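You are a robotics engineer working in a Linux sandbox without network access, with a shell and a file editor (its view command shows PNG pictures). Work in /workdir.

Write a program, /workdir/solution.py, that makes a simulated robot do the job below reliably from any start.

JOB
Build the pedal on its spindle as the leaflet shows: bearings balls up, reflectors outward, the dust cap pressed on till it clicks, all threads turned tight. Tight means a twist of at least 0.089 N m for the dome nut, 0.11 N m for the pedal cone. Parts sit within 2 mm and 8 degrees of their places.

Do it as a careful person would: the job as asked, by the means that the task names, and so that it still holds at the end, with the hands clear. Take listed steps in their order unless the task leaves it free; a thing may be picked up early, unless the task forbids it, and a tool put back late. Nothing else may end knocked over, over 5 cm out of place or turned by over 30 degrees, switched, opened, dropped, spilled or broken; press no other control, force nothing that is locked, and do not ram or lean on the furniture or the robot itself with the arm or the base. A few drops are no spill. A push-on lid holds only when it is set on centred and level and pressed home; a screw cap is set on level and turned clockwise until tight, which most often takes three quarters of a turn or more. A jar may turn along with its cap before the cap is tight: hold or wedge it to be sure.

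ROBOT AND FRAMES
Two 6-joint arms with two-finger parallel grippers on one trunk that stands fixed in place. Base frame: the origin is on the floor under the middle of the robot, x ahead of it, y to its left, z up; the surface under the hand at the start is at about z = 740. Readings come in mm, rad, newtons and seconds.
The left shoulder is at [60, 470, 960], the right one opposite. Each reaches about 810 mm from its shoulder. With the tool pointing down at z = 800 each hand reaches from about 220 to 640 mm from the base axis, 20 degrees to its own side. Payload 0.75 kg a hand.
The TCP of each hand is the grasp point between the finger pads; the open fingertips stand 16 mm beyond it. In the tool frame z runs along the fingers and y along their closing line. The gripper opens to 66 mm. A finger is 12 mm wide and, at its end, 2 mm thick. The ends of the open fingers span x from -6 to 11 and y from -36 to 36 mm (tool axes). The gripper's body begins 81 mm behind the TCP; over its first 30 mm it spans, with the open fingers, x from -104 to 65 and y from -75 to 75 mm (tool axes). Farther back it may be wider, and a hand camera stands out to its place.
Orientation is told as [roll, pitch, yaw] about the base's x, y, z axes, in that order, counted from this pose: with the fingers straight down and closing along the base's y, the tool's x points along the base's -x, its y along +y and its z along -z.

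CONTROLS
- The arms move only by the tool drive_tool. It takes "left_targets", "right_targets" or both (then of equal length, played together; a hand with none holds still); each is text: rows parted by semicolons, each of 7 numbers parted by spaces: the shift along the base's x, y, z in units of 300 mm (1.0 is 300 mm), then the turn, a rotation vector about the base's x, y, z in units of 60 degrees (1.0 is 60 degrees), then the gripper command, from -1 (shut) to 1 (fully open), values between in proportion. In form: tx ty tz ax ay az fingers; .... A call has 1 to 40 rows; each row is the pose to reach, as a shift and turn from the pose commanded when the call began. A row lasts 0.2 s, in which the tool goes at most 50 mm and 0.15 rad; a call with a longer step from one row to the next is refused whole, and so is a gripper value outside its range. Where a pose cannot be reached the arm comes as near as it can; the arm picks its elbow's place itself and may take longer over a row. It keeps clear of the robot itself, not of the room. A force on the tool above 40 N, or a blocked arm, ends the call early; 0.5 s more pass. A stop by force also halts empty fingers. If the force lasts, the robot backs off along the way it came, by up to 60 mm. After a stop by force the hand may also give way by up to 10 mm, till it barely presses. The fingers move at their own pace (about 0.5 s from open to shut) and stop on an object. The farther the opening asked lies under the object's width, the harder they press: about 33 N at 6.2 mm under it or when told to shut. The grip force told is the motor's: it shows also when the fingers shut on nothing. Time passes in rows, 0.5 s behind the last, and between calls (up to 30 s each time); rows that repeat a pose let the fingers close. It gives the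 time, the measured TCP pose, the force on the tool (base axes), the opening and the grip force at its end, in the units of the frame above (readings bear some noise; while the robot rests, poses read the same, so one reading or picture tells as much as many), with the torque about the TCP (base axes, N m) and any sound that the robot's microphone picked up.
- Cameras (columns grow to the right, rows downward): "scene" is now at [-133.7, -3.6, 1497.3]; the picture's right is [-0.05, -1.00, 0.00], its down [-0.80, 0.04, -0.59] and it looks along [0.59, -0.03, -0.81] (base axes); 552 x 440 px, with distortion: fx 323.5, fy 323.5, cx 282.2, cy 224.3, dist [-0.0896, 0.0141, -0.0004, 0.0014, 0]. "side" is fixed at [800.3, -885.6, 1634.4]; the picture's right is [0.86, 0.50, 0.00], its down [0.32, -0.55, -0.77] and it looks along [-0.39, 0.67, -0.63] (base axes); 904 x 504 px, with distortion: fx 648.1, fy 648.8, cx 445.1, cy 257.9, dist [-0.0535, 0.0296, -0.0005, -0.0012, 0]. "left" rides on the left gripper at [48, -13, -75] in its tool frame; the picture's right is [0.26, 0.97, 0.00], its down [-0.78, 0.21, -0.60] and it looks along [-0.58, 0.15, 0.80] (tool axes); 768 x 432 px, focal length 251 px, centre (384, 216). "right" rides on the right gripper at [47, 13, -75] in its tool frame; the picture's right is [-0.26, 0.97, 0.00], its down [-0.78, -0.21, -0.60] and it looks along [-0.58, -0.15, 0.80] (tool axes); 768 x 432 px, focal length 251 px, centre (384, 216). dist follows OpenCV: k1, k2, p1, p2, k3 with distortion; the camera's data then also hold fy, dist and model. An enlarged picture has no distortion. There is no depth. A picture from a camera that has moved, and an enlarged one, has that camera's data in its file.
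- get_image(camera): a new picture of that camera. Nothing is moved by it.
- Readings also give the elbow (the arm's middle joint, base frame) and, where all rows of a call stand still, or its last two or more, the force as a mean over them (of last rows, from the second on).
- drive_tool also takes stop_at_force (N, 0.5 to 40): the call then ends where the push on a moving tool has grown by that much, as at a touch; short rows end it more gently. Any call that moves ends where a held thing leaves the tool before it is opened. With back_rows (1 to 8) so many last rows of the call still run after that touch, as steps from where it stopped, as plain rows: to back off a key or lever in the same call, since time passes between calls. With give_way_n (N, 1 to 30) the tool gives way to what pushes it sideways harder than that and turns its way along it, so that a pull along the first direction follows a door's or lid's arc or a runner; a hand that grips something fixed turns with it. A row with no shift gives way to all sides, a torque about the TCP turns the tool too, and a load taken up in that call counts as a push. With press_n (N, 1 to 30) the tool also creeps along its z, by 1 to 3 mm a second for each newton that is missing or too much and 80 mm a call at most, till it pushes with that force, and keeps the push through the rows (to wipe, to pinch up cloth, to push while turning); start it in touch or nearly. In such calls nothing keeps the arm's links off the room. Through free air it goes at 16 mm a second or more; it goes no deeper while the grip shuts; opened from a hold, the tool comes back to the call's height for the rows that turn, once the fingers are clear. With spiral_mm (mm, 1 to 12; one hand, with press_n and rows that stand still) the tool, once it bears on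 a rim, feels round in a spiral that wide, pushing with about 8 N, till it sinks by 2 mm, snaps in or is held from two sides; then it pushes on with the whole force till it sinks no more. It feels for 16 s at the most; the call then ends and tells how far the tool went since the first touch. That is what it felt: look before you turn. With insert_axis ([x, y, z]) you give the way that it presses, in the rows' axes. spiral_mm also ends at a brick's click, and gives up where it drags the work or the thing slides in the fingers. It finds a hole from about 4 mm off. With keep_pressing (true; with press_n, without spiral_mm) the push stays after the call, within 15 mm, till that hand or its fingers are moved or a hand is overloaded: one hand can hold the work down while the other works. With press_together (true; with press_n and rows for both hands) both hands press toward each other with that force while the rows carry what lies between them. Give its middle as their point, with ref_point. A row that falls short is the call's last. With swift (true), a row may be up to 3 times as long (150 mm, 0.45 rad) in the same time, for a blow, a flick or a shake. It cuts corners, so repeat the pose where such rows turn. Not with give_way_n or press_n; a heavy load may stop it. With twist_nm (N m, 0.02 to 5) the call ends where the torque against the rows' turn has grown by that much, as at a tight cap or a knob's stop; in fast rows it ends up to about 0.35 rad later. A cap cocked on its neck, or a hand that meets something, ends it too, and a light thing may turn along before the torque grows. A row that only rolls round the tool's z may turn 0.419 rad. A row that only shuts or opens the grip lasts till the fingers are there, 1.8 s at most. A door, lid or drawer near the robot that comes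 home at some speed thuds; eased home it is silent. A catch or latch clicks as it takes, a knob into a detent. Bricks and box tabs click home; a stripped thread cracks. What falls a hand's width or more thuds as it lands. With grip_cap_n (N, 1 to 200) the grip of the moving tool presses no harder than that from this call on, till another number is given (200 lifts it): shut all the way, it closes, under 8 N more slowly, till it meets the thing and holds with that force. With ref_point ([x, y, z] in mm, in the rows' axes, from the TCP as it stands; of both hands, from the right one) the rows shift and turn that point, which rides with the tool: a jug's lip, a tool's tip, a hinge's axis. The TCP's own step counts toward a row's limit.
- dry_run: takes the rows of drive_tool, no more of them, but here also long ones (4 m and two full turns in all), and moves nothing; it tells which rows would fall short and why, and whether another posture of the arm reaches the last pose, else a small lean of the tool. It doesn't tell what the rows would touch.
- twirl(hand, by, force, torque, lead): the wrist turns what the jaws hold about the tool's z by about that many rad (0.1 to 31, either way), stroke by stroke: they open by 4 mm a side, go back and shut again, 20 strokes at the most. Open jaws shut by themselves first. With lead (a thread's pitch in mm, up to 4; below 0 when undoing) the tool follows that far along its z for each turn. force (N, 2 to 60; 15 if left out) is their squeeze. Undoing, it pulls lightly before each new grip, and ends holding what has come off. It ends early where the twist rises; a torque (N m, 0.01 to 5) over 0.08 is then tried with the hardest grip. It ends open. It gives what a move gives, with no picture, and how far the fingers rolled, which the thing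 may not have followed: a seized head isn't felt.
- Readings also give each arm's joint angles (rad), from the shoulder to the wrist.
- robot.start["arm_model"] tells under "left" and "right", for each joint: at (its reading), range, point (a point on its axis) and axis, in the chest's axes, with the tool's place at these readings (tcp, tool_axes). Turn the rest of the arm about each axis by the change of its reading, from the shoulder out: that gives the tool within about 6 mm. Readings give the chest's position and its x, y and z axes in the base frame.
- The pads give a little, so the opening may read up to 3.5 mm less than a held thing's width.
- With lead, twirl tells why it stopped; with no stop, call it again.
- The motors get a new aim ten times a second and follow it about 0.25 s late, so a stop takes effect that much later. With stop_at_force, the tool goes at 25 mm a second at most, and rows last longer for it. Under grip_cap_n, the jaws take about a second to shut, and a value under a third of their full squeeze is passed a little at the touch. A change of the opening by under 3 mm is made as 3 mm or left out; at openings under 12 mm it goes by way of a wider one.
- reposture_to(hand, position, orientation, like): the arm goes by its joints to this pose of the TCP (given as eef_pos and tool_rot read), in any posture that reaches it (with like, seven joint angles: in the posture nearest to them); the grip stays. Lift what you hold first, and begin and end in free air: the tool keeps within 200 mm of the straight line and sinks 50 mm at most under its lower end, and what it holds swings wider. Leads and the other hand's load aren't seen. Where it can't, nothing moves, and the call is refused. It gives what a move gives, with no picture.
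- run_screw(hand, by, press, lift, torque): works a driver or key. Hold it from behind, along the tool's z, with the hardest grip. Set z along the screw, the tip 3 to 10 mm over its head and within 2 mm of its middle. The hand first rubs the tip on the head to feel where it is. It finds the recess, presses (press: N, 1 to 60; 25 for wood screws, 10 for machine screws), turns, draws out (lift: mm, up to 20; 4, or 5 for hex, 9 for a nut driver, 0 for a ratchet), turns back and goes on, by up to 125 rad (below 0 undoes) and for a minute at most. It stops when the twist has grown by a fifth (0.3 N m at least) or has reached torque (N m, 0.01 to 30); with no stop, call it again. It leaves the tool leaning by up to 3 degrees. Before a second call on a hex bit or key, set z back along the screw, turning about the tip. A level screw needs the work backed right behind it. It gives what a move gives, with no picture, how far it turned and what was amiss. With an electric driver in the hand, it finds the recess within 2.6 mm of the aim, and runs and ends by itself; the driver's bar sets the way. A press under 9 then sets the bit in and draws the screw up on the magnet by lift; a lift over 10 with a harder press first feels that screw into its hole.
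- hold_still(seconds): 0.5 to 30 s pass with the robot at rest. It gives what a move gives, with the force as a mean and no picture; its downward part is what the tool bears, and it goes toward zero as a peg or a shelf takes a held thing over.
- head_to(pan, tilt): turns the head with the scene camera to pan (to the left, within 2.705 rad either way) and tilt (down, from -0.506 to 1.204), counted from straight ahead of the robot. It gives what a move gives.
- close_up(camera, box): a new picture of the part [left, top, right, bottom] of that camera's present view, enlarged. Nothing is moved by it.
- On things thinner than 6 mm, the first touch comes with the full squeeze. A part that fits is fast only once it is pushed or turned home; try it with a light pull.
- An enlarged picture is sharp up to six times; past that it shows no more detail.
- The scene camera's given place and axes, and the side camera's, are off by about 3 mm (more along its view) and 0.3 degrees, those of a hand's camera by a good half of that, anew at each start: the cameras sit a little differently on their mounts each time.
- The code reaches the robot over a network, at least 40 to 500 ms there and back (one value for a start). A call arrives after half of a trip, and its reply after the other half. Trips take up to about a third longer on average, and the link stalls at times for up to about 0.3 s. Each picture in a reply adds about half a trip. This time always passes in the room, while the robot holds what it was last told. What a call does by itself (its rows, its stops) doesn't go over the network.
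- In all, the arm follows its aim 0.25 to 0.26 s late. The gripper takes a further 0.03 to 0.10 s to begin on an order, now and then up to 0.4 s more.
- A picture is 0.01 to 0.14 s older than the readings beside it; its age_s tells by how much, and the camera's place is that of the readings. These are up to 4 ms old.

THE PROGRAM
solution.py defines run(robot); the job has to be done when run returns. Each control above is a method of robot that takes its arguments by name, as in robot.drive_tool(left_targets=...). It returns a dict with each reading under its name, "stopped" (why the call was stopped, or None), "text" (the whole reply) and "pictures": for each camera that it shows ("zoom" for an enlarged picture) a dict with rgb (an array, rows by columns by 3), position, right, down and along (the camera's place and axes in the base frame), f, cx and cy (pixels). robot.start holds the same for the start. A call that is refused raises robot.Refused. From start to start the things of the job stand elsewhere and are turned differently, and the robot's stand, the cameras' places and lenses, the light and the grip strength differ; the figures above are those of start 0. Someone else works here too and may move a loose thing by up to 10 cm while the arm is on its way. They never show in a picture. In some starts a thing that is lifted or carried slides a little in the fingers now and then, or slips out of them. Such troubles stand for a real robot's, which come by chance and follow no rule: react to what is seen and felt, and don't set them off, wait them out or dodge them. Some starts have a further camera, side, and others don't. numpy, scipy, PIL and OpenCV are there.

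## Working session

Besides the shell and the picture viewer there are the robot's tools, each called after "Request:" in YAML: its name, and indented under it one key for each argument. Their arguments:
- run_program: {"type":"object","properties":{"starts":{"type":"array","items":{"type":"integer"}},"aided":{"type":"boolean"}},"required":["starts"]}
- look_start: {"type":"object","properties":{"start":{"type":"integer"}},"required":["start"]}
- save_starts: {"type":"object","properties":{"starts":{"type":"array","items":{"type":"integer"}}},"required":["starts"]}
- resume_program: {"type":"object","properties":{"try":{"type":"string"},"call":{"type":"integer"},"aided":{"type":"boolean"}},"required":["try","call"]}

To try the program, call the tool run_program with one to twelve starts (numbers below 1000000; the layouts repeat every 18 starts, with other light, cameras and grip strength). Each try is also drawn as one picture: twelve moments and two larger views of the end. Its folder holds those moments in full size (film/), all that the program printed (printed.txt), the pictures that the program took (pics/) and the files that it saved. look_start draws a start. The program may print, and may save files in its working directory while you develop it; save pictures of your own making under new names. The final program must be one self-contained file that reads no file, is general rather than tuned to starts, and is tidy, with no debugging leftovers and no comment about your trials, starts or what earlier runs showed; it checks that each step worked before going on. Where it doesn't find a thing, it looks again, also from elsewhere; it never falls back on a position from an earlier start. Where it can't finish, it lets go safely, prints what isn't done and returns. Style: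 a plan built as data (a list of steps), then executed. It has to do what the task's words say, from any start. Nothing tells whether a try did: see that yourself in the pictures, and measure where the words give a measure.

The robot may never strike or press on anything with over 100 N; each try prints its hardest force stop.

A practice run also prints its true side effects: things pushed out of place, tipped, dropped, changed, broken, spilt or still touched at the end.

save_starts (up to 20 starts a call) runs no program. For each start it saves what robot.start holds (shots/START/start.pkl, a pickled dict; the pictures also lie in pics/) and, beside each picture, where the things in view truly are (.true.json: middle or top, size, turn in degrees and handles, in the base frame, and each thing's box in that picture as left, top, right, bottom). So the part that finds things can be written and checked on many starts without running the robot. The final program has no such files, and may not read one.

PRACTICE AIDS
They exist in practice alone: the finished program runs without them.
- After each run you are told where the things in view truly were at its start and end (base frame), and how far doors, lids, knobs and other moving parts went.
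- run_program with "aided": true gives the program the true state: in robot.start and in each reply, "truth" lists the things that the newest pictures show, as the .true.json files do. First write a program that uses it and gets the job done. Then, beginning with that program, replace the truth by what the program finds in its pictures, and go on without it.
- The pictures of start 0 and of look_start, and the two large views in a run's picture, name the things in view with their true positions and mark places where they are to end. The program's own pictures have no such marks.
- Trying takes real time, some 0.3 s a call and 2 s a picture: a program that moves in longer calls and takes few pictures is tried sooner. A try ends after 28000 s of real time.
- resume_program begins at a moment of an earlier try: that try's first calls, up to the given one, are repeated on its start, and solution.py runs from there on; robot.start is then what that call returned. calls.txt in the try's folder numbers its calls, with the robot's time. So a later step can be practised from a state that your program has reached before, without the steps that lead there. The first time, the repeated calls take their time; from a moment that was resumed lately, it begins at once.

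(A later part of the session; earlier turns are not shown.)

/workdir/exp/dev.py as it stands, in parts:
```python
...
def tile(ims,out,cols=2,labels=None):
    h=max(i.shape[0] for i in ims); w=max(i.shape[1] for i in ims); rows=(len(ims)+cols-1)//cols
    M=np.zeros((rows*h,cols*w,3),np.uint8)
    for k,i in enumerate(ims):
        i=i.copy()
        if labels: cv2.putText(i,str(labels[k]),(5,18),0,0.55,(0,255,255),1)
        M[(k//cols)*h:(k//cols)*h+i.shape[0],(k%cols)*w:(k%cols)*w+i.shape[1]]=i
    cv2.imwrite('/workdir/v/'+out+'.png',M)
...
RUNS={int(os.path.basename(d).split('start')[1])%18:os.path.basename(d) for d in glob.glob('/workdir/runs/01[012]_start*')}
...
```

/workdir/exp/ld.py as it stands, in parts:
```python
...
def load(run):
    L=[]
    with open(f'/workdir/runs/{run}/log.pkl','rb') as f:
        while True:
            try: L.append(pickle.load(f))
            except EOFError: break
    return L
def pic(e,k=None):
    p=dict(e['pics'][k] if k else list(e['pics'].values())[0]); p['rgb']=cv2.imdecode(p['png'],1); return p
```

```bash
cd /workdir && cat src/25_models.py src/30_fit.py
```

```text
# ---------------------------------------------------------------- the kit

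RED, GREEN, BLUE, BRASS, AMBER, STEEL, BLACK, CREAM, WOOD = range(9)
TABLE = 740.0
MAT_HEIGHT = 9.0
STUD_OFFSET = 32.0


def mat_shape(length, width, pegs):
    """A mat with its pegs (x, y, radius, height). Its origin is in the middle of its top."""
    shape = Shape(7.0).prism(rectangle(0, 0, length, width), -MAT_HEIGHT, 0, 1.0, (0.3, 0, 1))
    for x, y, radius, height in pegs:
        shape.lathe(x, y, [(radius, 0), (radius, height - 0.8), (radius - 0.8, height)], (0.15, 0.2, 0))
    return shape


def small_mat_shape(length=249.6, width=189.6, nut1=(-92.0, -3.0), nut2=(-42.0, -3.0), cone=(80.0, -3.0), cap=(-60.0, 57.0),
                    nut_peg=(2.5, 5.0), cone_peg=(3.6, 5.5), cap_peg=(11.0, 3.7)):
    return mat_shape(length, width, [(*nut1, *nut_peg), (*nut2, *nut_peg), (*cone, *cone_peg), (*cap, *cap_peg)])


def large_mat_shape(length=249.6, width=189.6, block1=(28.0, -45.0), block2=(92.0, -45.0), barrel=(40.0, 55.0),
                    block_peg=(2.6, 15.5), barrel_peg=(4.5, 15.5), stand=(-62.0, 55.0, 80.0, 25.5, 10.0)):
    shape = mat_shape(length, width, [(*block1, *block_peg), (*block2, *block_peg), (*barrel, *barrel_peg)])
    return shape.prism(rectangle(*stand[:4]), 0, stand[4], 0, (0.3, 0, 0.5))


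def jig_shape(length=130.0, width=96.0, height=21.8, label=(-39.0, 62.5, 11.3), cradle=(32.0, 12.0, 40.2), bed=42.0, lip=(3.6, 46.7),
              collar=(10.6, 33.7), shaft=(4.95, 115.0), tip=(4.0, 2.95, 129.0)):
    shape = Shape(4.0).prism(rectangle(0, 0, length, width), 0, height, 1.5, (0.2, 0.5, 1))
    shape.prism(rectangle(0, *label), height, height, 0, (0, 0, 1), solid=False)
    for x in (-cradle[0], cradle[0]):
        shape.prism(rectangle(x, 0, *cradle[1:]), height, bed, 0.8, (0.3, 0.7, 1))
        for side in (-1, 1):
            shape.prism(rectangle(x, side * (cradle[2] - lip[0]) / 2, cradle[1], lip[0]), bed - 1, lip[1], 0.8, (0, 0.3, 0.7))
    shape.lathe(0, 0, [(collar[0], collar[1] - 2), collar], (0, 1.5))
    return shape.lathe(0, 0, [(shaft[0], collar[1]), shaft, (tip[0], shaft[1] + 1), (tip[0], tip[2] - 1), tip[1:]], (0.5, 0, 0, 0.5, 1))


def seal_shape(radius=12.0, hole=5.3, height=3.0, bevel=0.4):
    shape = Shape(2.0).lathe(0, 0, [(radius - bevel, 0), (radius, bevel), (radius, height - bevel), (radius - bevel, height)], (0, 1, 1, 0.3))
    return shape.circle(0, 0, height - bevel + 0.3, hole).ring_patch(0, 0, height, 9, BLUE)


def bearing_shape(radius=10.43, hole=5.2, cage=3.65):
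    shape = Shape(2.0).lathe(0, 0, [(radius, 0), (radius, cage)], (0.7, 1))
    return shape.circle(0, 0, cage, hole, weight=1.5)


def washer_shape(radius=7.96, hole=3.39, height=1.6):
    return Shape(1.5).lathe(0, 0, [(radius, 0), (radius, height)], (0.1, 1)).circle(0, 0, height, hole).ring_patch(0, 0, height, 5.7, STEEL)


def nut_shape(corner=7.55, hexagon=7.95, dome=6.22, centre=7.7):
    shape = Shape(1.5).prism(polygon(0, 0, corner, 6, np.pi / 6), 0, hexagon, 0, (0.7, 0.5, 1))
    return shape.ball(0, 0, centre, dome, hexagon).drum(0, 0, hexagon, centre + 0.5 * dome, 0.87 * dome).drum(0, 0, hexagon, centre + 0.85 * dome, 0.55 * dome)


def cone_shape(radius=10.7, face=10.25, hole=4.28, height=9.2, bevel=0.67):
    shape = Shape(1.8).lathe(0, 0, [(face, 0), (radius, bevel), (radius, height - bevel), (face, height)], (0.6, 1, 1, 0.6))
    shape.circle(0, 0, height, hole, weight=2).circle(0, 0, 0, hole, (-90, -90), 2)
    return shape.ring_patch(0, 0, height, 7.2, STEEL).ring_patch(0, 0, 0, 7.2, STEEL, -90)


def cap_shape(radius=14.74, face=12.76, side=17.0, height=19.0):
    shape = Shape(2.0).lathe(0, 0, [(radius, 0), (radius, side), (face, height)], (0.7, 1, 0.7))
    return shape.ring_patch(0, 0, height, 9, BLACK).ring_patch(0, 0, side / 2, radius, BLACK, 0)


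def barrel_shape(radius=8.94, hole=5.4, height=66.0, bevel=0.45, mouth=0.8):
    shape = Shape(2.0).lathe(0, 0, [(radius, 0), (radius, height - bevel), (radius - bevel, height)], (0.7, 2, 0))
    shape.solids.pop()
    return shape.circle(0, 0, height - mouth, hole, weight=2).ring_patch(0, 0, height, 7.3, STEEL)


def block_shape(back=-11.0, front=13.9, width=24.0, height=66.0, hole=3.34, slot=(7.07, 12.0, 14.1), mouth=9.6):
    """Its origin is under the hole, and its slot faces +x."""
    w, (floor, lip, s), m = width / 2, slot, mouth / 2
    half = [(back, -w), (front, -w), (front, -m), (lip, -m), (lip, -s / 2), (floor, -s / 2)]
    shape = Shape(2.0).prism(rectangle((back + front) / 2, 0, front - back, width), 0, height, 0, (0.7, 0.4, 0))
    shape.prism(half + [(x, -y) for x, y in half[::-1]], height, height, 0, (0, 0, 1.3), solid=False)
    return shape.circle(0, 0, height, hole, weight=1.5)


def reflector_shape(thickness=3.85, width=12.7, height=60.0):
    return Shape(2.0).prism(rectangle(0, 0, thickness, width), 0, height, 0, (1.5, 0.6, 2))


def strip_shape(straight, radius, thickness, hole):
    """The round-ended strip of both end plates."""
    shape = Shape(2.5)
    for z, slopes, up in ((0, (-90, 0), -UP), (thickness, (0, 90), UP)):
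        for side in (-1, 1):
            shape.line((-straight, side * radius, z), (straight, side * radius, z), (0, side, 0), up, weight=1 if z else 0.3)
            shape.circle(side * straight, 0, z, radius, slopes, 1 if z else 0.3, (-90 * side, -90 * side + 180))
        shape.circle(0, 0, z, hole, (slopes[0] + slopes[1],) * 2, 1.5)
    ends = [[side * straight, 0] + radius * heading(a - side * np.pi / 2)[:2] for side in (1, -1) for a in np.linspace(0, np.pi, 7)]
    return shape.solid(ends, 0, thickness)


def studded_plate_shape(straight=31.9, radius=15.7, thickness=3.0, hole=5.26, offset=32.0, stud=2.95, face=2.0, height=80.6, tab=(32.0, 13.7, 14.0, 2.0, 6.5)):
    shape = strip_shape(straight, radius, thickness, hole)
    for side in (-1, 1):
        shape.lathe(side * offset, 0, [(stud, thickness), (stud, height - 0.8), (face, height)], (0.3, 0.5, 0.7))
        for edge in (-1, 1):
            shape.prism(rectangle(side * tab[0], edge * tab[1], *tab[2:4]), thickness, tab[4], 0, (0, 0, 0.3))
    return shape


def outer_plate_shape(straight=31.9, radius=15.7, thickness=3.0, hole=5.26, offset=32.0, eye=3.25, cup=(12.6, 11.0, 6.7)):
    shape = strip_shape(straight, radius, thickness, hole)
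    for side in (-1, 1):
        shape.circle(side * offset, 0, thickness, eye, weight=1.5)
    return shape.circle(0, 0, cup[2], cup[0], weight=0.4).circle(0, 0, cup[2], cup[1], weight=0.4).circle(0, 0, thickness, cup[0], (0, 0), 0.4)


def finger_shape(side):
    """One finger in the tool's axes, as it stands when the gripper is shut."""
    def spots(*rows):
        return np.array(rows, float) * [1, side, 1]

    end = spots((-1.25, -0.13, 16.6), (8.6, -0.03, 17.05), (8.6, 2.4, 16.0), (-1.25, 2.0, 16.0))
    knee = spots((-22.45, 5.76, -43), (20.55, 5.76, -43), (20.55, 27.8, -43), (-22.45, 27.8, -43))
    root = spots(*itertools.product((-26, 30), (7, 30), (-53, -82)))
    shape = Shape(1.5).hull(np.vstack([end, knee])).hull(np.vstack([knee, root])).line(end[0], end[1], -UP, weight=3)
    for k in (0, 2):
        shape.line(end[k], 0.4 * end[k] + 0.6 * knee[k], -UP)
    return shape


def gripper_shape():
    """The gripper without its fingers, in the tool's axes: rail, housing, camera and wrist."""
    shape = Shape(10.0)
    for x0, x1, width, low, high in ((-38, 38, 150, -111, -81), (-106, 0, 52, -165, -81), (0, 66, 50, -100, -68), (-30, 30, 74, -230, -111)):
        shape.solid(rectangle((x0 + x1) / 2, 0, x1 - x0, width), low, high)
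    return shape


@dataclass(eq=False)
class Grip:
    """A way to hold a part, told in its own axes."""
    point: tuple            # where the pads meet it
    width: float
    slack: float            # how much less deep will do
    period: float = 0.0     # the fingers close along y turned by the phase and any number of periods; 0 is any turn
    phase: float = 0.0
    cost: float = 0.0
    fits: bool = True       # whether the part can go on the pedal when held so


@dataclass(eq=False)
class Kind:
    name: str
    shape: Shape
    height: float
    grips: list
    period: float = 0.0         # the turn after which it looks the same; 0 if it is round
    reversible: bool = False    # whether both ends are alike
    threaded: bool = False


HALF, QUARTER, SIXTH = np.pi, np.pi / 2, np.pi / 3
SEAL = Kind("seal", seal_shape(), 3.0, [Grip((0, 0, 1.5), 24.0, 3.5)], reversible=True)
BEARING = Kind("bearing", bearing_shape(), 5.2, [Grip((0, 0, 2.0), 20.9, 3.0)])
STUDDED_PLATE = Kind("studded plate", studded_plate_shape(), 80.6, [Grip((0, 0, 1.5), 31.4, 3.5, HALF)] + [
    Grip((x, 0, 66.0), 5.9, 3.0, cost=1.0, fits=False) for x in (-STUD_OFFSET, STUD_OFFSET)], HALF)
BARREL = Kind("barrel", barrel_shape(), 66.0, [Grip((0, 0, 55.0), 17.9, 3.0)], reversible=True)
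BLOCK = Kind("tread block", block_shape(), 66.0, [
    Grip((0, 0, 55.0), 24.0, 3.0, HALF), Grip((1.45, 0, 55.0), 24.9, 3.0, HALF, QUARTER, 1.0, False)], 2 * np.pi)
REFLECTOR = Kind("reflector", reflector_shape(), 60.0, [
    Grip((0, 0, 53.0), 12.7, 2.0, HALF), Grip((0, 0, 53.0), 3.85, 2.0, HALF, QUARTER, 3.0)], HALF, True)
OUTER_PLATE = Kind("outer plate", outer_plate_shape(), 6.7, [Grip((0, 0, 1.5), 31.4, 3.5, HALF)], HALF)
WASHER = Kind("washer", washer_shape(), 1.6, [Grip((0, 0, 1.6), 15.9, 3.0)], reversible=True)
NUT = Kind("dome nut", nut_shape(), 13.9, [Grip((0, 0, 5.8), 13.1, 1.5, SIXTH, QUARTER)], SIXTH, threaded=True)
CONE = Kind("cone", cone_shape(), 9.2, [Grip((0, 0, 6.0), 21.4, 2.0)], reversible=True, threaded=True)
CAP = Kind("dust cap", cap_shape(), 19.0, [Grip((0, 0, 9.0), 29.5, 3.0)])


@dataclass(eq=False)
class Part(Body):
    kind: Kind = None
    fitted: bool = False


# ---------------------------------------------------------------- fitting shapes to pictures

class Picture:
    """An undistorted picture with maps of its edges."""

    def __init__(self, data):
        self.rgb, self.f, self.centre = data["rgb"], data["f"], np.array([data["cx"], data["cy"]])
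        self.size = np.array(self.rgb.shape[1::-1])
        u, _, vt = np.linalg.svd(np.array([data["right"], data["down"], data["along"]]).T)
        self.told = pose(data["position"], u @ vt)
        self.light = np.log(self.rgb.astype(np.float32) + 20)
        self.tensor = self._tensor(self.light, 1.1)
        self.responses = {}

    @staticmethod
    def _tensor(light, blur):
        smooth = cv2.GaussianBlur(light, (0, 0), blur)
        gx, gy = (cv2.Sobel(smooth, cv2.CV_32F, i, 1 - i, scale=1 / 8) for i in (1, 0))
        return np.dstack([(gx * gx).sum(2), (gx * gy).sum(2), (gy * gy).sum(2)])

    @staticmethod
    def _strength(tensor, nx, ny):
        """The contrast of edges whose normal is near (nx, ny)."""
        across = tensor[..., 0] * nx * nx + 2 * tensor[..., 1] * nx * ny + tensor[..., 2] * ny * ny
        along = tensor[..., 0] + tensor[..., 2] - across
        return np.sqrt(np.maximum(across - 5 * along, 0))

    def project(self, points):
        """Pixels of points in the camera's axes."""
        return self.f * points[..., :2] / np.maximum(points[..., 2:], 1e-3) + self.centre

    def ray(self, pixels):
        pixels = np.asarray(pixels, float)
        return np.concatenate([(pixels - self.centre) / self.f, np.ones(pixels.shape[:-1] + (1,))], -1)

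    def shows(self, pixels, margin=3):
        return np.all((pixels > margin) & (pixels < self.size - 1 - margin), axis=-1)

    def crossings(self, pixels, normals, reach, keep=5):
        """Offsets along the normals, and clearness from 0 to 1, of the best edges near each pixel."""
        offsets = np.arange(-reach - 1, reach + 2, dtype=float)
        tangents = normals[:, ::-1] * [1, -1]
        tensor = 0
        for aside in (-2, 0, 2):
            spots = (pixels + aside * tangents)[:, None] + offsets[:, None] * normals[:, None]
            tensor = tensor + cv2.remap(self.tensor, spots.astype(np.float32), None, cv2.INTER_LINEAR) / 3
        profile = self._strength(tensor, normals[:, :1], normals[:, 1:])
        before, here, after = profile[:, :-2], profile[:, 1:-1], profile[:, 2:]
        clear = np.where((here > before) & (here >= after), here ** 2 / (here ** 2 + 0.03 ** 2), 0)
        fine = offsets[1:-1] + np.clip(0.5 * (after - before) / np.maximum(2 * here - before - after, 1e-6), -0.5, 0.5)
        best = np.argsort(-clear * np.exp(-0.5 * (fine / reach) ** 2), axis=1)[:, :keep]
        return np.take_along_axis(fine, best, 1), np.take_along_axis(clear, best, 1)

    def response(self, shrink):
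        """For eight directions, how much an edge near each pixel of a shrunken picture stands out."""
        if shrink not in self.responses:
            small = cv2.resize(self.light, None, fx=1 / shrink, fy=1 / shrink, interpolation=cv2.INTER_AREA)
            tensor, layers = self._tensor(small, 0.8), []
            for angle in np.arange(8) * np.pi / 8:
                strength = self._strength(tensor, float(np.cos(angle)), float(np.sin(angle)))
                clear = strength ** 2 / (strength ** 2 + (0.04 * shrink ** 0.5) ** 2)
                layers.append(cv2.GaussianBlur(clear, (0, 0), 0.8) - 0.5 * cv2.GaussianBlur(clear, (0, 0), 5))
            self.responses[shrink] = np.pad(layers, ((0, 0), (1, 1), (1, 1)))
        return self.responses[shrink]


@dataclass(eq=False)
class Sight:
    """Pictures taken from one camera pose, with the bodies that ride along and block the view."""
    pictures: list
    pose: np.ndarray
    spread: np.ndarray = None
    riders: list = field(default_factory=list)

    def samples(self, body, picture, others=()):
        """The body's edge samples in plain view: points, pixels, pixel normals and weights."""
        eye = self.pose[:3, 3]
        points, tangents, weights = body.shape.outline(carry(inverse(body.pose), eye))
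        points, tangents = carry(body.pose, points), tangents @ body.pose[:3, :3].T
        back = inverse(self.pose)
        local = carry(back, points)
        pixels = picture.project(local)
        chosen = np.flatnonzero((weights > 0) & (local[:, 2] > 12) & picture.shows(pixels))
        chosen = chosen[~self.hidden(points[chosen], [body, *others])]
        along = picture.project(carry(back, points[chosen] + 0.1 * tangents[chosen])) - pixels[chosen]
        weights = weights[chosen] * np.minimum(1, norm(along, axis=1) * 10 * body.shape.step / 4)
        return points[chosen], pixels[chosen], unit(along)[:, ::-1] * [1, -1], weights, chosen

    def hidden(self, points, bodies):
        hidden = np.zeros(len(points), bool)
        for body in {id(b): b for b in bodies}.values():
            hidden |= body.hides(points, self.pose[:3, 3])
        local = carry(inverse(self.pose), points)
        for rider in self.riders:
            hidden |= rider.hides(local, np.zeros(3))
        return hidden

    def pixel_rates(self, picture, points):
        """How the pixels of points move as the points move: N x 2 x 3."""
        local = carry(inverse(self.pose), points)
        axes = self.pose[:3, :3].T
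        return picture.f / local[:, 2, None, None] * (axes[:2] - (local[:, :2] / local[:, 2:])[:, :, None] * axes[2])

    def on_level(self, picture, pixels, z):
        """Where the pixels' rays meet the height z."""
        rays = picture.ray(pixels) @ self.pose[:3, :3].T
        return self.pose[:3, 3] + rays * ((z - self.pose[2, 3]) / np.minimum(rays[..., 2:], -1e-3))


def doubt(across, up, tilt, yaw):
    """The covariance of a pose that may be off by so many mm and degrees."""
    return np.diag(np.maximum([across, across, up, tilt * DEG, tilt * DEG, yaw * DEG], 1e-4) ** 2)


def doubt_at(covariance, lever):
    """A pose's covariance, told for an origin that lies farther on by the lever."""
    shift = np.eye(6)
    shift[:3, 3:] = np.cross(lever, np.eye(3))
    return shift @ covariance @ shift.T


def twist_rates(rates, points, origin):
    """Extends rates by a point's shift to rates by a twist about the origin."""
    arms = (points - origin).reshape(len(points), *[1] * (rates.ndim - 2), 3)
    return np.concatenate([rates, np.cross(arms, rates)], -1)


def fit(sights, bodies, others=(), reaches=(12, 6, 3), priors=None, free=None):
    """Refines the sights and bodies that have a spread, and rates each body's support from 0 to 1.

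    Returns the covariance of each of them.
    """
    free = free or [item for item in [*sights, *bodies] if item.spread is not None]
    column = {item: 6 * k for k, item in enumerate(free)}
    means = {item: (priors or {}).get(item, item.pose) for item in free}
    stiffness = block_diag(np.zeros((0, 0)), *[np.linalg.inv(item.spread) for item in free])
    everything = [*bodies, *others]
    system = stiffness
    for reach in reaches:
        blocks = []
        for sight, (index, body) in itertools.product(sights, enumerate(bodies)):
            for picture in sight.pictures:
                points, pixels, normals, weights, _ = sight.samples(body, picture, everything)
                if len(points):
                    slopes = np.einsum("ni,nij->nj", normals, sight.pixel_rates(picture, points))
                    rows = np.zeros((len(points), len(stiffness)))
                    for item, sign in ((body, 1), (sight, -1)):
                        if item in column:
                            rows[:, column[item]:column[item] + 6] = sign * twist_rates(slopes, points, item.pose[:3, 3])
                    blocks.append((rows, weights, np.full(len(points), index), norm(slopes, axis=1), *picture.crossings(pixels, normals, reach)))
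        if not blocks:
            for body in bodies:
                body.support = 0.0
            break
        rows, weights, owners, scales, offsets, clear = (np.concatenate(part) for part in zip(*blocks))
        drift = np.concatenate([difference(item.pose, means[item]) for item in free] + [np.zeros(0)])
        step = np.zeros(len(stiffness))
        for width in np.geomspace(reach / 2, max(reach / 5, 1.0), 6):
            odds = clear * np.exp(-0.5 * ((offsets - (rows @ step)[:, None]) / width) ** 2)
            total = odds.sum(1) + 1e-9
            trust = weights * total / (total + 0.25) / (width ** 2 + (0.25 * scales) ** 2)
            system = rows.T @ (rows * trust[:, None]) + stiffness
            step = np.linalg.solve(system, rows.T @ (trust * (odds * offsets).sum(1) / total) - stiffness @ drift)
        for item, k in column.items():
            item.pose = nudged(item.pose, step[k:k + 6])
        match = (np.sqrt(clear) * np.exp(-0.5 * ((offsets - (rows @ step)[:, None]) / 1.8) ** 2)).max(1)
        for index, body in enumerate(bodies):
            mine = weights * (owners == index)
            body.support = float(mine @ match / (mine.sum() + 2))
    covariance = np.linalg.inv(system)
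    return {item: covariance[k:k + 6, k:k + 6] for item, k in column.items()}


def search(sight, bodies, mover, others=(), count=2500, keep=3):
    """Likely poses of the mover, a body or the sight itself, within about twice its spread."""
    random = np.random.default_rng(0)
    origin, layers = mover.pose[:3, 3], []
    for picture in sight.pictures:
        found = [sight.samples(body, picture, [*bodies, *others])[:4] for body in bodies]
        points, pixels, normals, weights = (np.concatenate(part) for part in zip(*found))
        if len(points) > 5:
            some = slice(None, None, 1 + len(points) // 260)
            rates = twist_rates(sight.pixel_rates(picture, points[some]), points[some], origin)
            bins = np.round(np.arctan2(normals[some, 1], normals[some, 0]) * 8 / np.pi).astype(int) % 8
            layers.append((picture, pixels[some], rates * (-1 if mover is sight else 1), bins, weights[some]))
    if not layers:
        return [mover.pose]
    stiffness = np.linalg.inv(mover.spread)
    metric = sum(np.einsum("nij,nik->jk", rates, rates) / len(rates) for _, _, rates, _, _ in layers) / len(layers)
    travel = np.sqrt(np.trace(metric @ mover.spread))

    def rate(twists, shrink):
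        total = -0.012 * np.sum(twists @ stiffness * twists, 1)
        for picture, pixels, rates, bins, weights in layers:
            response = picture.response(shrink)
            spots = (pixels.ravel() + twists @ rates.reshape(-1, 6).T).reshape(len(twists), -1, 2)
            spots = np.clip((spots + 0.5) / shrink + 1, 0, np.array(response.shape[:0:-1]) - 1).astype(int)
            total = total + response[bins, spots[..., 1], spots[..., 0]] @ weights / weights.sum() / len(layers)
        return total

    def distinct(twists, scores, number, apart):
        chosen = []
        for k in np.argsort(-scores)[:400]:
            if all((twists[k] - c) @ metric @ (twists[k] - c) > apart ** 2 for c in chosen):
                chosen.append(twists[k])
                if len(chosen) == number:
                    break
        return np.array(chosen)

    shrink = 4 if travel > 30 else 2
    twists = 1.15 * random.normal(size=(count, 6)) @ np.linalg.cholesky(mover.spread).T
    twists[0] = 0
    for width in (2.5, 1.5, 0.9):
        seeds = distinct(twists, rate(twists, shrink), 12, 2.5 * shrink)
        jitter = np.linalg.cholesky(np.linalg.inv(metric / (0.6 * width * shrink) ** 2 + 4 * stiffness))
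        twists = np.vstack([seeds, np.repeat(seeds, count // 30, 0) + random.normal(size=(len(seeds) * (count // 30), 6)) @ jitter.T])
    return [nudged(mover.pose, t) for t in distinct(twists, rate(twists, 2), keep, 2.5 * shrink)]


def settle_on(sight, bodies, mover, others=(), keep=3):
    """Puts the mover at the best of its likely poses, and tells the bodies' support there."""
    start, tried = mover.pose, []
    for candidate in search(sight, bodies, mover, others, keep=keep):
        mover.pose = candidate
        fit([sight], bodies, others, (8, 4, 3), {mover: start}, [mover])
        drift = difference(mover.pose, start)
        supports = [body.support for body in bodies]
        tried.append((np.mean(supports) - 0.003 * drift @ np.linalg.solve(mover.spread, drift), mover.pose, supports))
    _, mover.pose, supports = max(tried, key=lambda outcome: outcome[0])
    for body, support in zip(bodies, supports):
        body.support = support
    return np.mean(supports)
```

```bash
cd /workdir && cat src/40_arm.py src/50_bench.py; ls src exp
```

```text
# ---------------------------------------------------------------- the arms

FLANGE = ry(-np.pi / 2) @ TOOL_DOWN
JOINT_LOW = np.array([-2.6, -1.2, 0.62, -1.5, 0.35, -2.85])
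JOINT_HIGH = np.array([2.6, 1.16, 2.7, 1.5, 2.1, 2.85])
FULL_OPENING = 66.0
FINGER_TIP = 16.5
GRIPPER = gripper_shape()
COMPLIANCE = 1 / np.array([130e3, 265e3, 230e3, 120e3, 120e3, 15e3])
FINGERS = {side: finger_shape(side) for side in (1, -1)}


class Trouble(Exception):
    """A step did not go as it should."""


def enlarged(robot, camera, lens, points):
    """An enlarged picture that holds these points, which are given in the camera's axes."""
    pixels = np.clip(lens.project(points), 0, lens.size)
    low, high = pixels.min(0), pixels.max(0)
    half = lens.size * max(1 / 6, *((high - low) / lens.size)) / 2
    middle = np.clip((low + high) / 2, half, lens.size - half)
    box = [int(round(value)) for value in (*(middle - half), *(middle + half))]
    return Picture(robot.close_up(camera=camera, box=box)["pictures"]["zoom"])


class Linkage:
    """An arm's geometry, and a filter that learns how the real hand strays from the one it reads."""

    # joint offsets, sag under load, twist of the hand, shift of the table, twist at this posture
    SPREAD = np.r_[[0.025] * 6, [0.02] * 4, [1.5] * 3, [0.01] * 3, [4] * 3, [0.8] * 3, [0.005] * 3]

    def __init__(self, shoulder):
        self.shoulder = np.array(shoulder, float)
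        self.errors = np.zeros(len(self.SPREAD))
        self.doubt = np.diag(self.SPREAD ** 2)
        self.posture = np.zeros(6)

    def forward(self, q):
        upper = rz(q[0]) @ ry(q[1])
        fore = upper @ ry(q[2] - np.pi / 2)
        hand = fore @ rx(q[3]) @ ry(q[4]) @ rx(q[5])
        return pose(self.shoulder + upper @ [60, 0, 300] + 300 * fore[:, 0] + 200 * hand[:, 0], hand @ FLANGE)

    def wrist(self, frame):
        return frame[:3, 3] - 200 * frame[:3, 2] - self.shoulder

    def joints(self, frame):
        wrist, upper = self.wrist(frame), np.hypot(60, 300)
        span, waist = norm(wrist), np.arctan2(wrist[1], wrist[0])
        rise = np.arcsin(wrist[2] / span)
        upper_rise = rise + np.arccos(min(1, (upper ** 2 + span ** 2 - 300 ** 2) / (2 * upper * span)))
        fore_rise = rise - np.arccos(min(1, (300 ** 2 + span ** 2 - upper ** 2) / (600 * span)))
        lift = np.arctan2(300, 60) - upper_rise
        m = (rz(waist) @ ry(-fore_rise)).T @ frame[:3, :3] @ FLANGE.T
        return np.array([waist, lift, np.pi / 2 - fore_rise - lift, np.arctan2(m[1, 0], -m[2, 0]),
                         np.arccos(np.clip(m[0, 0], -1, 1)), np.arctan2(m[0, 1], m[0, 2])])

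    def jacobian(self, q, point=(0, 0, 0)):
        """The twist of a point of the hand for each joint's turn."""
        upper = rz(q[0]) @ ry(q[1])
        fore = upper @ ry(q[2] - np.pi / 2)
        hand, elbow = self.forward(q), self.shoulder + upper @ [60, 0, 300]
        axes = np.array([UP, upper[:, 1], upper[:, 1], fore[:, 0], fore @ rx(q[3])[:, 1], hand[:3, 2]])
        pivots = np.array([self.shoulder] * 2 + [elbow] + [elbow + 300 * fore[:, 0]] * 3)
        return np.c_[np.cross(axes, carry(hand, point) - pivots), axes].T

    def loads(self, q):
        """How hard gravity pulls at each joint, from about -1 to 1."""
        return -self.jacobian(q, (0, 0, -100))[2] / [500, 500, 300, 100, 100, 100]

    def real(self, told, errors=None):
        e = self.errors if errors is None else errors
        q = self.joints(told)
        bent = self.forward(q + e[:6] + np.r_[0, e[6:10], 0] * self.loads(q)) @ inverse(self.forward(q)) @ told
        return nudged(shifted(bent @ nudged(np.eye(4), e[10:16]), e[16:19]), e[19:])

    def to_tell(self, real):
        told = real
        for _ in range(4):
            told = nudged(told, difference(real, self.real(told)))
        return told

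    def _rates(self, told):
        here = self.real(told)
        return np.array([difference(self.real(told, self.errors + step), here) for step in np.diag(self.SPREAD / 100)]).T * 100 / self.SPREAD

    def foresee(self, told):
        """The real pose, and its covariance, after the arm has come to this reading."""
        q = self.joints(told)
        kept = np.r_[np.ones(19), np.full(6, np.exp(-0.05 - norm(q - self.posture)))]
        self.errors, self.posture = self.errors * kept, q
        self.doubt = self.doubt * np.outer(kept, kept) + np.diag((1 - kept ** 2) * self.SPREAD ** 2)
        rates = self._rates(told)
        return self.real(told), rates @ self.doubt @ rates.T

    def learn(self, told, real, covariance):
        before = self.errors
        for _ in range(2):
            rates = self._rates(told)
            gain = self.doubt @ rates.T @ np.linalg.inv(rates @ self.doubt @ rates.T + covariance)
            self.errors = before + gain @ (difference(real, self.real(told)) + rates @ (self.errors - before))
        self.doubt = self.doubt - gain @ rates @ self.doubt

    def strain(self, real):
        """A cost that grows as the joints near their limits at this pose, and is infinite past them."""
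        q = self.joints(real) - self.errors[:6]
        margins = np.minimum(q - JOINT_LOW, JOINT_HIGH - q)
        return np.exp(-margins / 0.12).sum() + 0.06 * q[5] ** 2 if margins.min() > 0 else np.inf

    def eased(self, told, limit=590.0):
        """The pose, leant about the fingers as far as the arm needs to reach it."""
        for _ in range(40):
            wrist = self.wrist(told)
            if norm(wrist) <= limit + 0.5:
                break
            told = nudged(told, np.r_[0, 0, 0, unit(np.cross(told[:3, 2], wrist)) * min(0.1, (norm(wrist) - limit) / 200)])
        return told


class Arm:
    """Moves one arm. Its joints stick within a band about their aim, which each move allows for."""

    def __init__(self, robot, name):
        self.robot, self.name, self.side = robot, name, 1 if name == "left" else -1
        self.linkage = Linkage((60, 470 * self.side, 960))
        self.note(robot.start)
        self.command = self.told
        self.lens = Picture(robot.start["pictures"][name])
        self.mount = self.told_mount = inverse(self.told) @ self.lens.told
        self.opening = FULL_OPENING
        self.bias = np.zeros((2, 6))
        self.load = None

    def read(self, key):
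        return np.array(self.reply[f"{self.name}_{key}"], float)

    def note(self, reply):
        self.reply = reply
        self.told = pose(self.read("eef_pos"), Rotation.from_euler("xyz", self.read("tool_rot")).as_matrix() @ TOOL_DOWN)

    @property
    def q(self):
        return self.linkage.joints(self.told)

    @property
    def hand(self):
        return self.linkage.real(self.told)

    @property
    def gap(self):
        return float(self.read("finger_gap"))

    def fingers(self, gap=None):
        return [Body(shape, pose((0, side * (self.gap if gap is None else gap) / 2, 0))) for side, shape in FINGERS.items()]

    def park(self):
        self.command = pose((300, 480 * self.side, 1010), TOOL_DOWN)
        self.note(self.robot.reposture_to(hand=self.name, position=list(self.command[:3, 3]), orientation=[0, 0, 0]))

    def drive(self, frames, opening=None, **options):
        """Commands these poses in turn, then the opening. Tells why the arm stopped early, if it did."""
        dense, last = [], self.command
        for frame in frames:
            step = difference(frame, last)
            count = int(max(norm(step[:3]) / 49, norm(step[3:]) / 0.147)) + 1
            dense += [(nudged(last, step * (k + 1) / count), self.opening) for k in range(count)]
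            last = frame
        if opening is not None:
            self.opening = float(np.clip(opening, 0, FULL_OPENING))
            dense.append((dense[-1][0], self.opening))
        for first in range(0, len(dense), 40):
            chunk = dense[first:first + 40]
            rows = [[*difference(frame, self.command) / np.repeat([300, 60 * DEG], 3), 2 * gap / FULL_OPENING - 1] for frame, gap in chunk]
            text = "; ".join(" ".join(f"{value:.6f}" for value in row) for row in rows)
            self.note(self.robot.drive_tool(**{f"{self.name}_targets": text}, **options))
            self.command = self.told if "now the measured one" in self.reply["text"] else chunk[-1][0]
            if self.reply["stopped"]:
                return self.reply["stopped"]
        return None

    def lags(self, q):
        """How far each joint stands from its aim while it turns back (first row) and forward."""
        loads = self.linkage.loads(q)
        middle = loads * [0, 0.028, 0.006, 0.004, 0.004, 0]
        half = [0.0022, 0.005, 0.009, 0.004, 0.0045, 0.0035] + abs(loads) * [0, 0.017, 0, 0, 0, 0]
        return middle + np.outer([1, -1], half) + self.bias

    def follow(self, path, free=True, push=(0, 0, 0), **options):
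        """Takes the joints along the path, against a push in N. A joint that is to stay is aimed at the middle of its band."""
        path = np.vstack([self.q, path])
        ways = np.clip(np.diff(path, axis=0) / 0.0003, -1, 1)
        if len(path) > 2:
            ways = np.vstack([0.8 * ways[0], ways])
        aims = [q - (self.lags(q) * [1 - way, 1 + way]).sum(0) / 2 + COMPLIANCE * (np.array(push) @ self.linkage.jacobian(q, (0, 0, FINGER_TIP))[:3])
                for q, way in zip(path[-len(ways):], ways)]
        stopped = self.drive([self.linkage.forward(q) for q in aims], **options)
        if free and not stopped:
            miss = np.clip(self.q - path[-1], -0.008, 0.008)
            self.bias = np.clip(0.97 * self.bias + 0.25 * miss * [ways[-1] == -1, ways[-1] == 1], -0.008, 0.008)
        return stopped

    def route(self, *goals):
        """The joints' path for a quick move by way of these poses."""
        linkage, path = self.linkage, [self.q]
        for goal in goals:
            start, end = path[-1], linkage.joints(linkage.eased(linkage.to_tell(linkage.eased(goal, 594)), 596))
            frames = linkage.forward(start), linkage.forward(end)
            count = int(max(norm(frames[1][:3, 3] - frames[0][:3, 3]) / 32, max(abs(end - start)) / 0.13)) + 1
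            for share in np.arange(1, count + 1) / count:
                frame = linkage.forward(start + share * (end - start))
                frame[:3, 3] = frames[0][:3, 3] + share * (frames[1][:3, 3] - frames[0][:3, 3])
                path.append(linkage.joints(linkage.eased(frame, 596)))
        path.insert(-1, 0.2 * path[-2] + 0.8 * path[-1])
        return path[1:]

    def glide(self, goal, pace=5.0, **options):
        """A slow, straight move; the pace is in mm a row."""
        start = self.hand
        way = difference(goal, start)
        count = int(max(norm(way[:3]), 150 * norm(way[3:])) / pace) + 1
        frames = [nudged(start, way * (k + 1) / count) for k in range(count)]
        return self.follow([self.linkage.joints(self.linkage.eased(self.linkage.to_tell(frame), 597)) for frame in frames], **options)

    def miss(self, goal, point):
        """The twist about a point of the hand that would bring the hand to the goal."""
        return difference(goal @ pose(point), self.hand @ pose(point))

    def trim(self, wanted, rates):
        """One small step with as few joints as will do, since each that moves adds its own scatter."""
        steps = []
        for count in range(1, 7):
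            for chosen in map(list, itertools.combinations(range(6), count)):
                step = np.zeros(6)
                step[chosen] = np.linalg.lstsq(rates[:, chosen], wanted, rcond=None)[0]
                steps.append((np.sum((rates @ step - wanted) ** 2) + 0.45 * count, step))
        return self.follow([self.q + min(steps, key=lambda option: option[0])[1]])

    def settle(self, goal, point=(0, 0, FINGER_TIP), across=0.6, up=0.8, tilt=0.9, tries=14):
        """Steps until a point of the hand is where the goal puts it; up counts along the shoulder's swing.

        Tells whether it was there from the first.
        """
        scale = np.diag(1 / np.array([across, across, up, tilt * DEG, tilt * DEG, 0.7 * DEG]))
        swing = self.linkage.jacobian(self.q, point)[:3, 1]
        scale[:2, 2] = -swing[:2] / swing[2] / across
        for attempt in range(tries):
            shares = scale @ self.miss(goal, point)
            if max(norm(shares[:2]), abs(shares[2]), norm(shares[3:])) < 1 + 0.05 * attempt:
                return attempt == 0
            if self.trim(shares, scale @ self.linkage.jacobian(self.q, point)):
                raise Trouble("the arm met something")
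        return False

    def swung_up(self, hand, point, height):
        """The hand's pose when the shoulder alone has raised a point of it by this height."""
        q = self.linkage.joints(hand)
        q[1] += height / self.linkage.jacobian(q, point)[2, 1]
        return self.linkage.forward(q)

    def dip(self, point, depth, rows=3):
        """Lowers a point of the hand by the shoulder alone, which keeps it best on its line."""
        return self.follow([self.linkage.joints(self.swung_up(self.told, point, -depth * (k + 1) / rows)) for k in range(rows)], free=False)

    def set_fingers(self, opening):
        """Relaxes the joints first, or the fingers' jolt would set them sliding."""
        return self.follow([self.q], free=False, opening=opening)

    def picture(self, points=None):
        """A picture from the hand's camera, enlarged on these points if any are given."""
        if points is None:
            picture = Picture(self.robot.get_image(camera=self.name)["pictures"][self.name])
        else:
            picture = enlarged(self.robot, self.name, self.lens, carry(inverse(self.hand @ self.mount), points))
        told = picture.told @ inverse(self.told_mount)
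        if norm(difference(told, self.told) * [1, 1, 1, 100, 100, 100]) > 0.7:
            self.told = told
        return picture

    def sight(self, pictures):
        """The hand camera's pictures, from where it is thought to be."""
        hand, covariance = self.linkage.foresee(self.told)
        riders = [body.moved(inverse(self.mount) @ body.pose) for body in self.fingers() + [self.load] if body]
        return Sight(pictures, hand @ self.mount, doubt_at(covariance, hand[:3, :3] @ self.mount[:3, 3]), riders)

    def align_camera(self, picture):
        """Finds by the fingers' edges how the camera sits on the hand."""
        view = self.told_mount[:3, 2]
        spread = doubt(1.1, 1.1, 0.1, 0.1) + block_diag(6 * np.outer(view, view), np.zeros((3, 3)))
        sight, fingers = Sight([picture], self.told_mount, spread), self.fingers()
        if settle_on(sight, fingers, sight) < 0.7:
            return False
        self.mount = sight.pose
        return True


# ---------------------------------------------------------------- what is on the table

class Bench:
    """What is known of the things on the table."""

    def __init__(self, robot):
        self.robot = robot
        self.arms = [Arm(robot, name) for name in ("left", "right")]
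        self.jig, self.mats, self.parts = None, [], []

    @property
    def bodies(self):
        return [self.jig, *self.mats, *self.parts]

    def look(self, arm, anchor, close=None, wide=True):
        """Takes pictures, close ones of these points, and finds by the anchor where the hand is."""
        sight = arm.sight([arm.picture() if wide else arm.picture(close)])
        expected = sight.pose
        sight.spread = 2 * sight.spread
        if settle_on(sight, [anchor], sight, self.bodies) < 0.45:
            sight.pose = expected
        if wide and close is not None:
            sight.pictures.append(arm.picture(carry(expected @ inverse(sight.pose), close)))
        loose = [body.moved(spread=doubt(1.5, 0.2, 0, 0.4)) for body in [self.jig, *self.mats] if body is not anchor]
        covariance = fit([sight], [anchor, *loose], self.parts, (6, 3, 3), {sight: expected})[sight]
        if anchor.support > 0.45:
            hand = sight.pose @ inverse(arm.mount)
            arm.linkage.learn(arm.told, hand, doubt_at(covariance, hand[:3, 3] - sight.pose[:3, 3]))
        sight.pose, sight.spread = arm.hand @ arm.mount, None
        return sight


exp:
a3.py
a4.py
a5.py
a6.py
aid.py
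base.py
c1.py
calib.py
calls.py
dev.py
e1.py
e2.py
e3.py
e4.py
e5.py
e6.py
e7.py
e8.py
e9.py
f1.py
f2.py
fk1.py
harness.py
k1.pkl
k1.py
k2.py
lay.py
lay2.py
lay3.py
ld.py
m1.py
m2.pkl
m2.py
m3.py
m4.py
m5.pkl
m5.py
m6.py
m7.py
mounts.pkl
t1.py

src:
10_geometry.py
20_shape.py
25_models.py
30_fit.py
40_arm.py
50_bench.py
```

```bash
cd /workdir && cat exp/dev.py exp/aid.py exp/harness.py exp/ld.py exp/calls.py; cat exp/e9.py; ls runs | head -80; ls shots/0 shots/0/pics
```

```text
import sys,glob,os,pickle,json,time
sys.path.insert(0,'/workdir/exp')
from ld import *
for _f in sorted(glob.glob('/workdir/src/[0-9]*.py')): exec(compile(open(_f).read(),_f,'exec'))
np.set_printoptions(suppress=True,linewidth=170,precision=2)
def draw(sight,bodies,k=0,others=(),scale=1,gamma=1.0):
    p=sight.pictures[k]; im=cv2.cvtColor(p.rgb,cv2.COLOR_RGB2BGR)
    if gamma!=1: im=(255*(im/255.)**gamma).astype(np.uint8)
    im=cv2.resize(im,None,fx=scale,fy=scale,interpolation=cv2.INTER_CUBIC)
    for b in bodies:
        P,px,n,w,_=sight.samples(b,p,[*bodies,*others])
        for u in px: cv2.circle(im,tuple(int(v) for v in np.round(((u+.5)*scale-.5)*16)),16,(0,255,0),-1,cv2.LINE_AA,4)
    return im
def tile(ims,out,cols=2,labels=None):
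    h=max(i.shape[0] for i in ims); w=max(i.shape[1] for i in ims); rows=(len(ims)+cols-1)//cols
    M=np.zeros((rows*h,cols*w,3),np.uint8)
    for k,i in enumerate(ims):
        i=i.copy()
        if labels: cv2.putText(i,str(labels[k]),(5,18),0,0.55,(0,255,255),1)
        M[(k//cols)*h:(k//cols)*h+i.shape[0],(k%cols)*w:(k%cols)*w+i.shape[1]]=i
    cv2.imwrite('/workdir/v/'+out+'.png',M)
def lookat(p,pose_,centre,yaw,size,res=4):
    "orthophoto of the level z=centre[2]"
    g=np.mgrid[-size[1]/2:size[1]/2:1/res,-size[0]/2:size[0]/2:1/res]
    P=carry(upright(*centre,yaw),np.dstack([g[1],-g[0],0*g[0]]))
    return cv2.cvtColor(cv2.remap(p.rgb,p.project(carry(inverse(pose_),P)).astype(np.float32),None,cv2.INTER_CUBIC),cv2.COLOR_RGB2BGR)
MOUNT={'left':np.array([[0.2559, -0.7759, -0.5766, 46.821], [0.9667, 0.2053, 0.1527, -12.9257], [-0.0001, -0.5965, 0.8026, -75.7129], [0.0, 0.0, 0.0, 1.0]]),
'right':np.array([[-0.2559, -0.7759, -0.5766, 47.4625], [0.9667, -0.2053, -0.1527, 12.1135], [0.0001, -0.5965, 0.8026, -74.6591], [0.0, 0.0, 0.0, 1.0]])}
def toolpose(st,h): return pose(st[h+'_eef_pos'],Rotation.from_euler('xyz',st[h+'_tool_rot']).as_matrix()@TOOL_DOWN)
_FS={s:finger_shape(s) for s in(1,-1)}
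def riders(h,gap,M=None): return [Body(_FS[s],inverse(MOUNT[h] if M is None else M)@pose((0,s*gap/2,0))) for s in(1,-1)]

FSH={'pedal spindle':jig_shape,'blue seal':seal_shape,'pedal bearing':bearing_shape,'studded end plate':studded_plate_shape,'pedal barrel':barrel_shape,'rubber tread block':block_shape,'amber reflector':reflector_shape,'outer end plate':outer_plate_shape,'pedal washer':washer_shape,'dome nut':nut_shape,'pedal cone':cone_shape}
def shot_truth(s):
    out={}
    for f in glob.glob(f'/workdir/shots/{s}/pics/*.true.json'):
        for t in json.load(open(f))['things']: out[(t['name'],tuple(t['centre']))]=t
    return list(out.values())
RUNS={int(os.path.basename(d).split('start')[1])%18:os.path.basename(d) for d in glob.glob('/workdir/runs/01[012]_start*')}
def hand_views(L):
    "(hand, state entry, [picture dicts]) for each arm stand"
    out=[];st=L[0]
    for e in L[1:]:
        if 'left_eef_pos' in e: st=e
        if e['pics'] and e['kw'].get('camera') in('left','right'):
            if out and out[-1][1] is st and out[-1][0]==e['kw']['camera']: out[-1][2].append(e)
            else: out.append((e['kw']['camera'],st,[e]))
    return out
import glob,json
K=np.array([1,1,1,57.3,57.3,57.3])
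def aided_bench(robot):
    b=Bench(robot); T={}
    for f in glob.glob(f'/workdir/shots/{START%18}/pics/*.true.json'):
        for t in json.load(open(f))['things']: T[t['name']]=upright(*t['centre'][:2],749,t['yaw']*DEG)
    b.mats=[Body(large_mat_shape(),T['outer end plate']@pose((66,45,0))),Body(small_mat_shape(),T['blue seal']@pose((92,62,0)))]; b.jig=Body(jig_shape(),raised(T['pedal spindle'],-9))
    for a in b.arms: a.park()
    b.lens=Picture(robot.start['pictures']['scene'])
    rescene(b,[b.jig,*b.mats],1)
    return b
def rescene(b,bodies,sp):
    pics=[enlarged(b.robot,'scene',b.lens,carry(inverse(b.lens.told)@m.pose,m.shape.corners*[1.3,1.3,1.1])) for m in bodies]
    s=Sight(pics,getattr(b,'scene',pics[0].told))
    if not hasattr(b,'scene'):
        s.spread=doubt(3,4,.3,.3); say('scene',settle_on(s,bodies,s)); b.scene=s.pose; s.spread=None
    for m in bodies:
        m.spread=doubt(sp,0,0,sp*.5); p=m.pose; say('land',settle_on(s,[m],m),difference(m.pose,p)*K,m.place,yaw_of(m.pose)/DEG); m.spread=None
def ball(p,r): return np.array(p)+r*np.vstack([np.eye(3),-np.eye(3)])


# ================= development harness
import os as _os, pickle as _pickle, time as _time, sys as _sys
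START = int(_os.getcwd().split('start')[-1]) if 'start' in _os.getcwd() else -1
_T0 = _time.time()
np.set_printoptions(suppress=True, linewidth=200, precision=2)
cv2.setNumThreads(1)
def say(*a):
    with open('say.txt', 'a') as f: print(f'[{Rec.n}]', *a, file=f)
class Rec:
    n = 0
    truth = []
    def __init__(s, robot):
        s._r = robot; s.start = robot.start; s.Refused = robot.Refused; s._rec('start', {}, robot.start)
    def _rec(s, name, kw, r):
        e = {k: v for k, v in r.items() if k != 'pictures'}; e.update(call=name, kw=kw, n=Rec.n, real=_time.time() - _T0, cpu=_time.process_time())
        e['pics'] = {c: {**{k: v for k, v in p.items() if k != 'rgb'}, 'png': cv2.imencode('.png', p['rgb'], [cv2.IMWRITE_PNG_COMPRESSION, 1])[1]} for c, p in r.get('pictures', {}).items()}
        if 'truth' in r: Rec.truth = r['truth']
        with open('log.pkl', 'ab') as f: _pickle.dump(e, f)
    def __getattr__(s, name):
        def call(**kw):
            r = getattr(s._r, name)(**kw); Rec.n += 1; s._rec(name, kw, r)
            odd = [l for l in r['text'].split('\n') if not l.startswith(('left', 'right', 'time_s', 'chest', 'head', 'stops so far'))] if name not in ('get_image', 'close_up') else []
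            if odd: say('  !', name, ' | '.join(odd)[:400])
            return r
        return call
import pickle, cv2, numpy as np
def load(run):
    L=[]
    with open(f'/workdir/runs/{run}/log.pkl','rb') as f:
        while True:
            try: L.append(pickle.load(f))
            except EOFError: break
    return L
def pic(e,k=None):
    p=dict(e['pics'][k] if k else list(e['pics'].values())[0]); p['rgb']=cv2.imdecode(p['png'],1); return p
from dev import *
L=load(sys.argv[1]); a,b=int(sys.argv[2]),int(sys.argv[3]); t0=0
for e in L[a:b+1]:
    if 'time_s' not in e or e['pics'] and e['call']!='start': print(e['n'],e['call'],e['kw']); continue
    kw=dict(e['kw']); h='left' if 'left_targets' in kw or kw.get('hand')=='left' else 'right'
    rows=kw.pop(h+'_targets','0 0 0 0 0 0 0').split(';'); r=np.array(rows[-1].split(),float)*[300,300,300,60,60,60,33]+[0,0,0,0,0,0,33]
    print(e['n'],h[0],f"t{e['time_s']:.1f} n{len(rows)}",np.round(r,1),np.array(e[h+'_eef_pos']),np.round(np.array(e[h+'_tool_rot'])/DEG,1),'g',e[h+'_finger_gap'],e[h+'_gripper_force'],'F',np.round(e[h+'_wrist_force']),np.array(e[h+'_wrist_torque'])[2],kw or '',(e['stopped'] or '')[:40])
def run(robot):
    robot=Rec(robot); b=aided_bench(robot); J=b.jig.place.copy()
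    a=min(b.arms,key=lambda a:norm(a.linkage.shoulder-J))
    d=J-a.linkage.shoulder; az=np.arctan2(d[1],d[0]); top=J+129*UP; lean=30*DEG
    at=lambda p,x,z,az=az,lean=lean: pose(p,tool_axes(az,lean))@pose((-x,0,-z))
    if START==4:
        for R in(tool_axes(1.3,1.2),rx(-0.3)@tool_axes(1.57,1.2)@rz(-.9),tool_axes(1.57,0)):
            a.travel(pose((300,-100,1050),R)); enlarged(robot,'scene',b.lens,carry(inverse(b.scene),ball(carry(a.hand,(0,0,-90)),130)))
    a.travel(at(top+50*UP-heading(az)*40,3,16)); say('align',a.align_camera(a.picture(carry(a.hand,[(0,-50,0),(0,50,0)]))),a.mount[:3,3])
    b.look(a,b.jig); say(b.jig.support); a.opening=40
    col=J+33*UP
    a.travel(at(col,3,70)); b.look(a,b.jig)
    for z in(12,7):
        g=at(col,3,z); a.glide(g,10); a.settle(g); a.set_fingers(0); say('collar at',carry(inverse(a.hand),col),a.gap,a.read('gripper_force')); a.set_fingers(40)
    g=at(col+UP*(10 if START!=4 else 0),3,11); a.glide(g); a.settle(g); a.set_fingers(0); say(a.gap)
    rel=inverse(a.hand)@b.jig.pose
    for way in([J[0]*.5+165,J[1]*.8,740],[325,-5,740]):
      for k in range(3):
        goal=upright(*way,yaw_of(b.jig.pose)); e=difference(goal,a.hand@rel)
        if norm(e[:2])<8: break
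        say(a.glide(shifted(goal@inverse(rel),unit(e[:3]*[1,1,0])*(8*k)),6,free=False),a.read('wrist_force'),a.read('wrist_torque')); say('short by',difference(goal,a.hand@rel)*K,a.gap)
    p=a.hand@rel; b.jig.pose=upright(*p[:2,3],740,yaw_of(p)); a.picture(); a.set_fingers(50); a.glide(a.hand@pose((0,0,-110)),15); a.park(); rescene(b,[b.jig],10)
002_start0
003_start15
004_start0
005_start0
007_start14
007_start2
007_start5
008_start5
009_start14
009_start5
010_start36
011_start37
011_start38
011_start39
011_start40
011_start41
011_start42
011_start43
011_start44
011_start45
011_start46
011_start47
011_start48
012_start49
012_start50
012_start51
012_start52
012_start53
013_start0
013_start18
014_start0
015_start1
015_start4
015_start5
shots/0:
pics
start.pkl

shots/0/pics:
000_left.json
000_left.png
000_left.true.json
000_right.json
000_right.png
000_right.true.json
000_scene.json
000_scene.png
000_scene.true.json
000_side.json
000_side.png
000_side.true.json
```

View /workdir/start0/pics/000_scene.png

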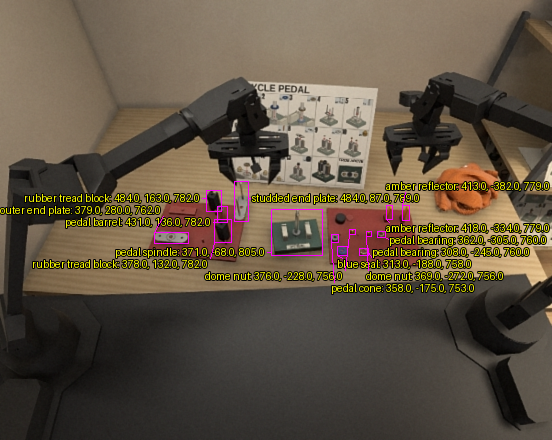

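```bash
cd /workdir/exp && cat > v1.py <<'E'
from dev import *
ims=[];lab=[]
for s in map(int,sys.argv[1:]):
    L=load(RUNS[s])
    for k in (4,5,6):
        p=pic(L[k]); ims.append(cv2.cvtColor(p['rgb'],cv2.COLOR_RGB2BGR)); lab.append(f"{s} {k} f{p['f']:.0f} {p['rgb'].shape}")
tile(ims,'a',3,lab)
E
python v1.py 4 7 13
```

```text
(no output)
```

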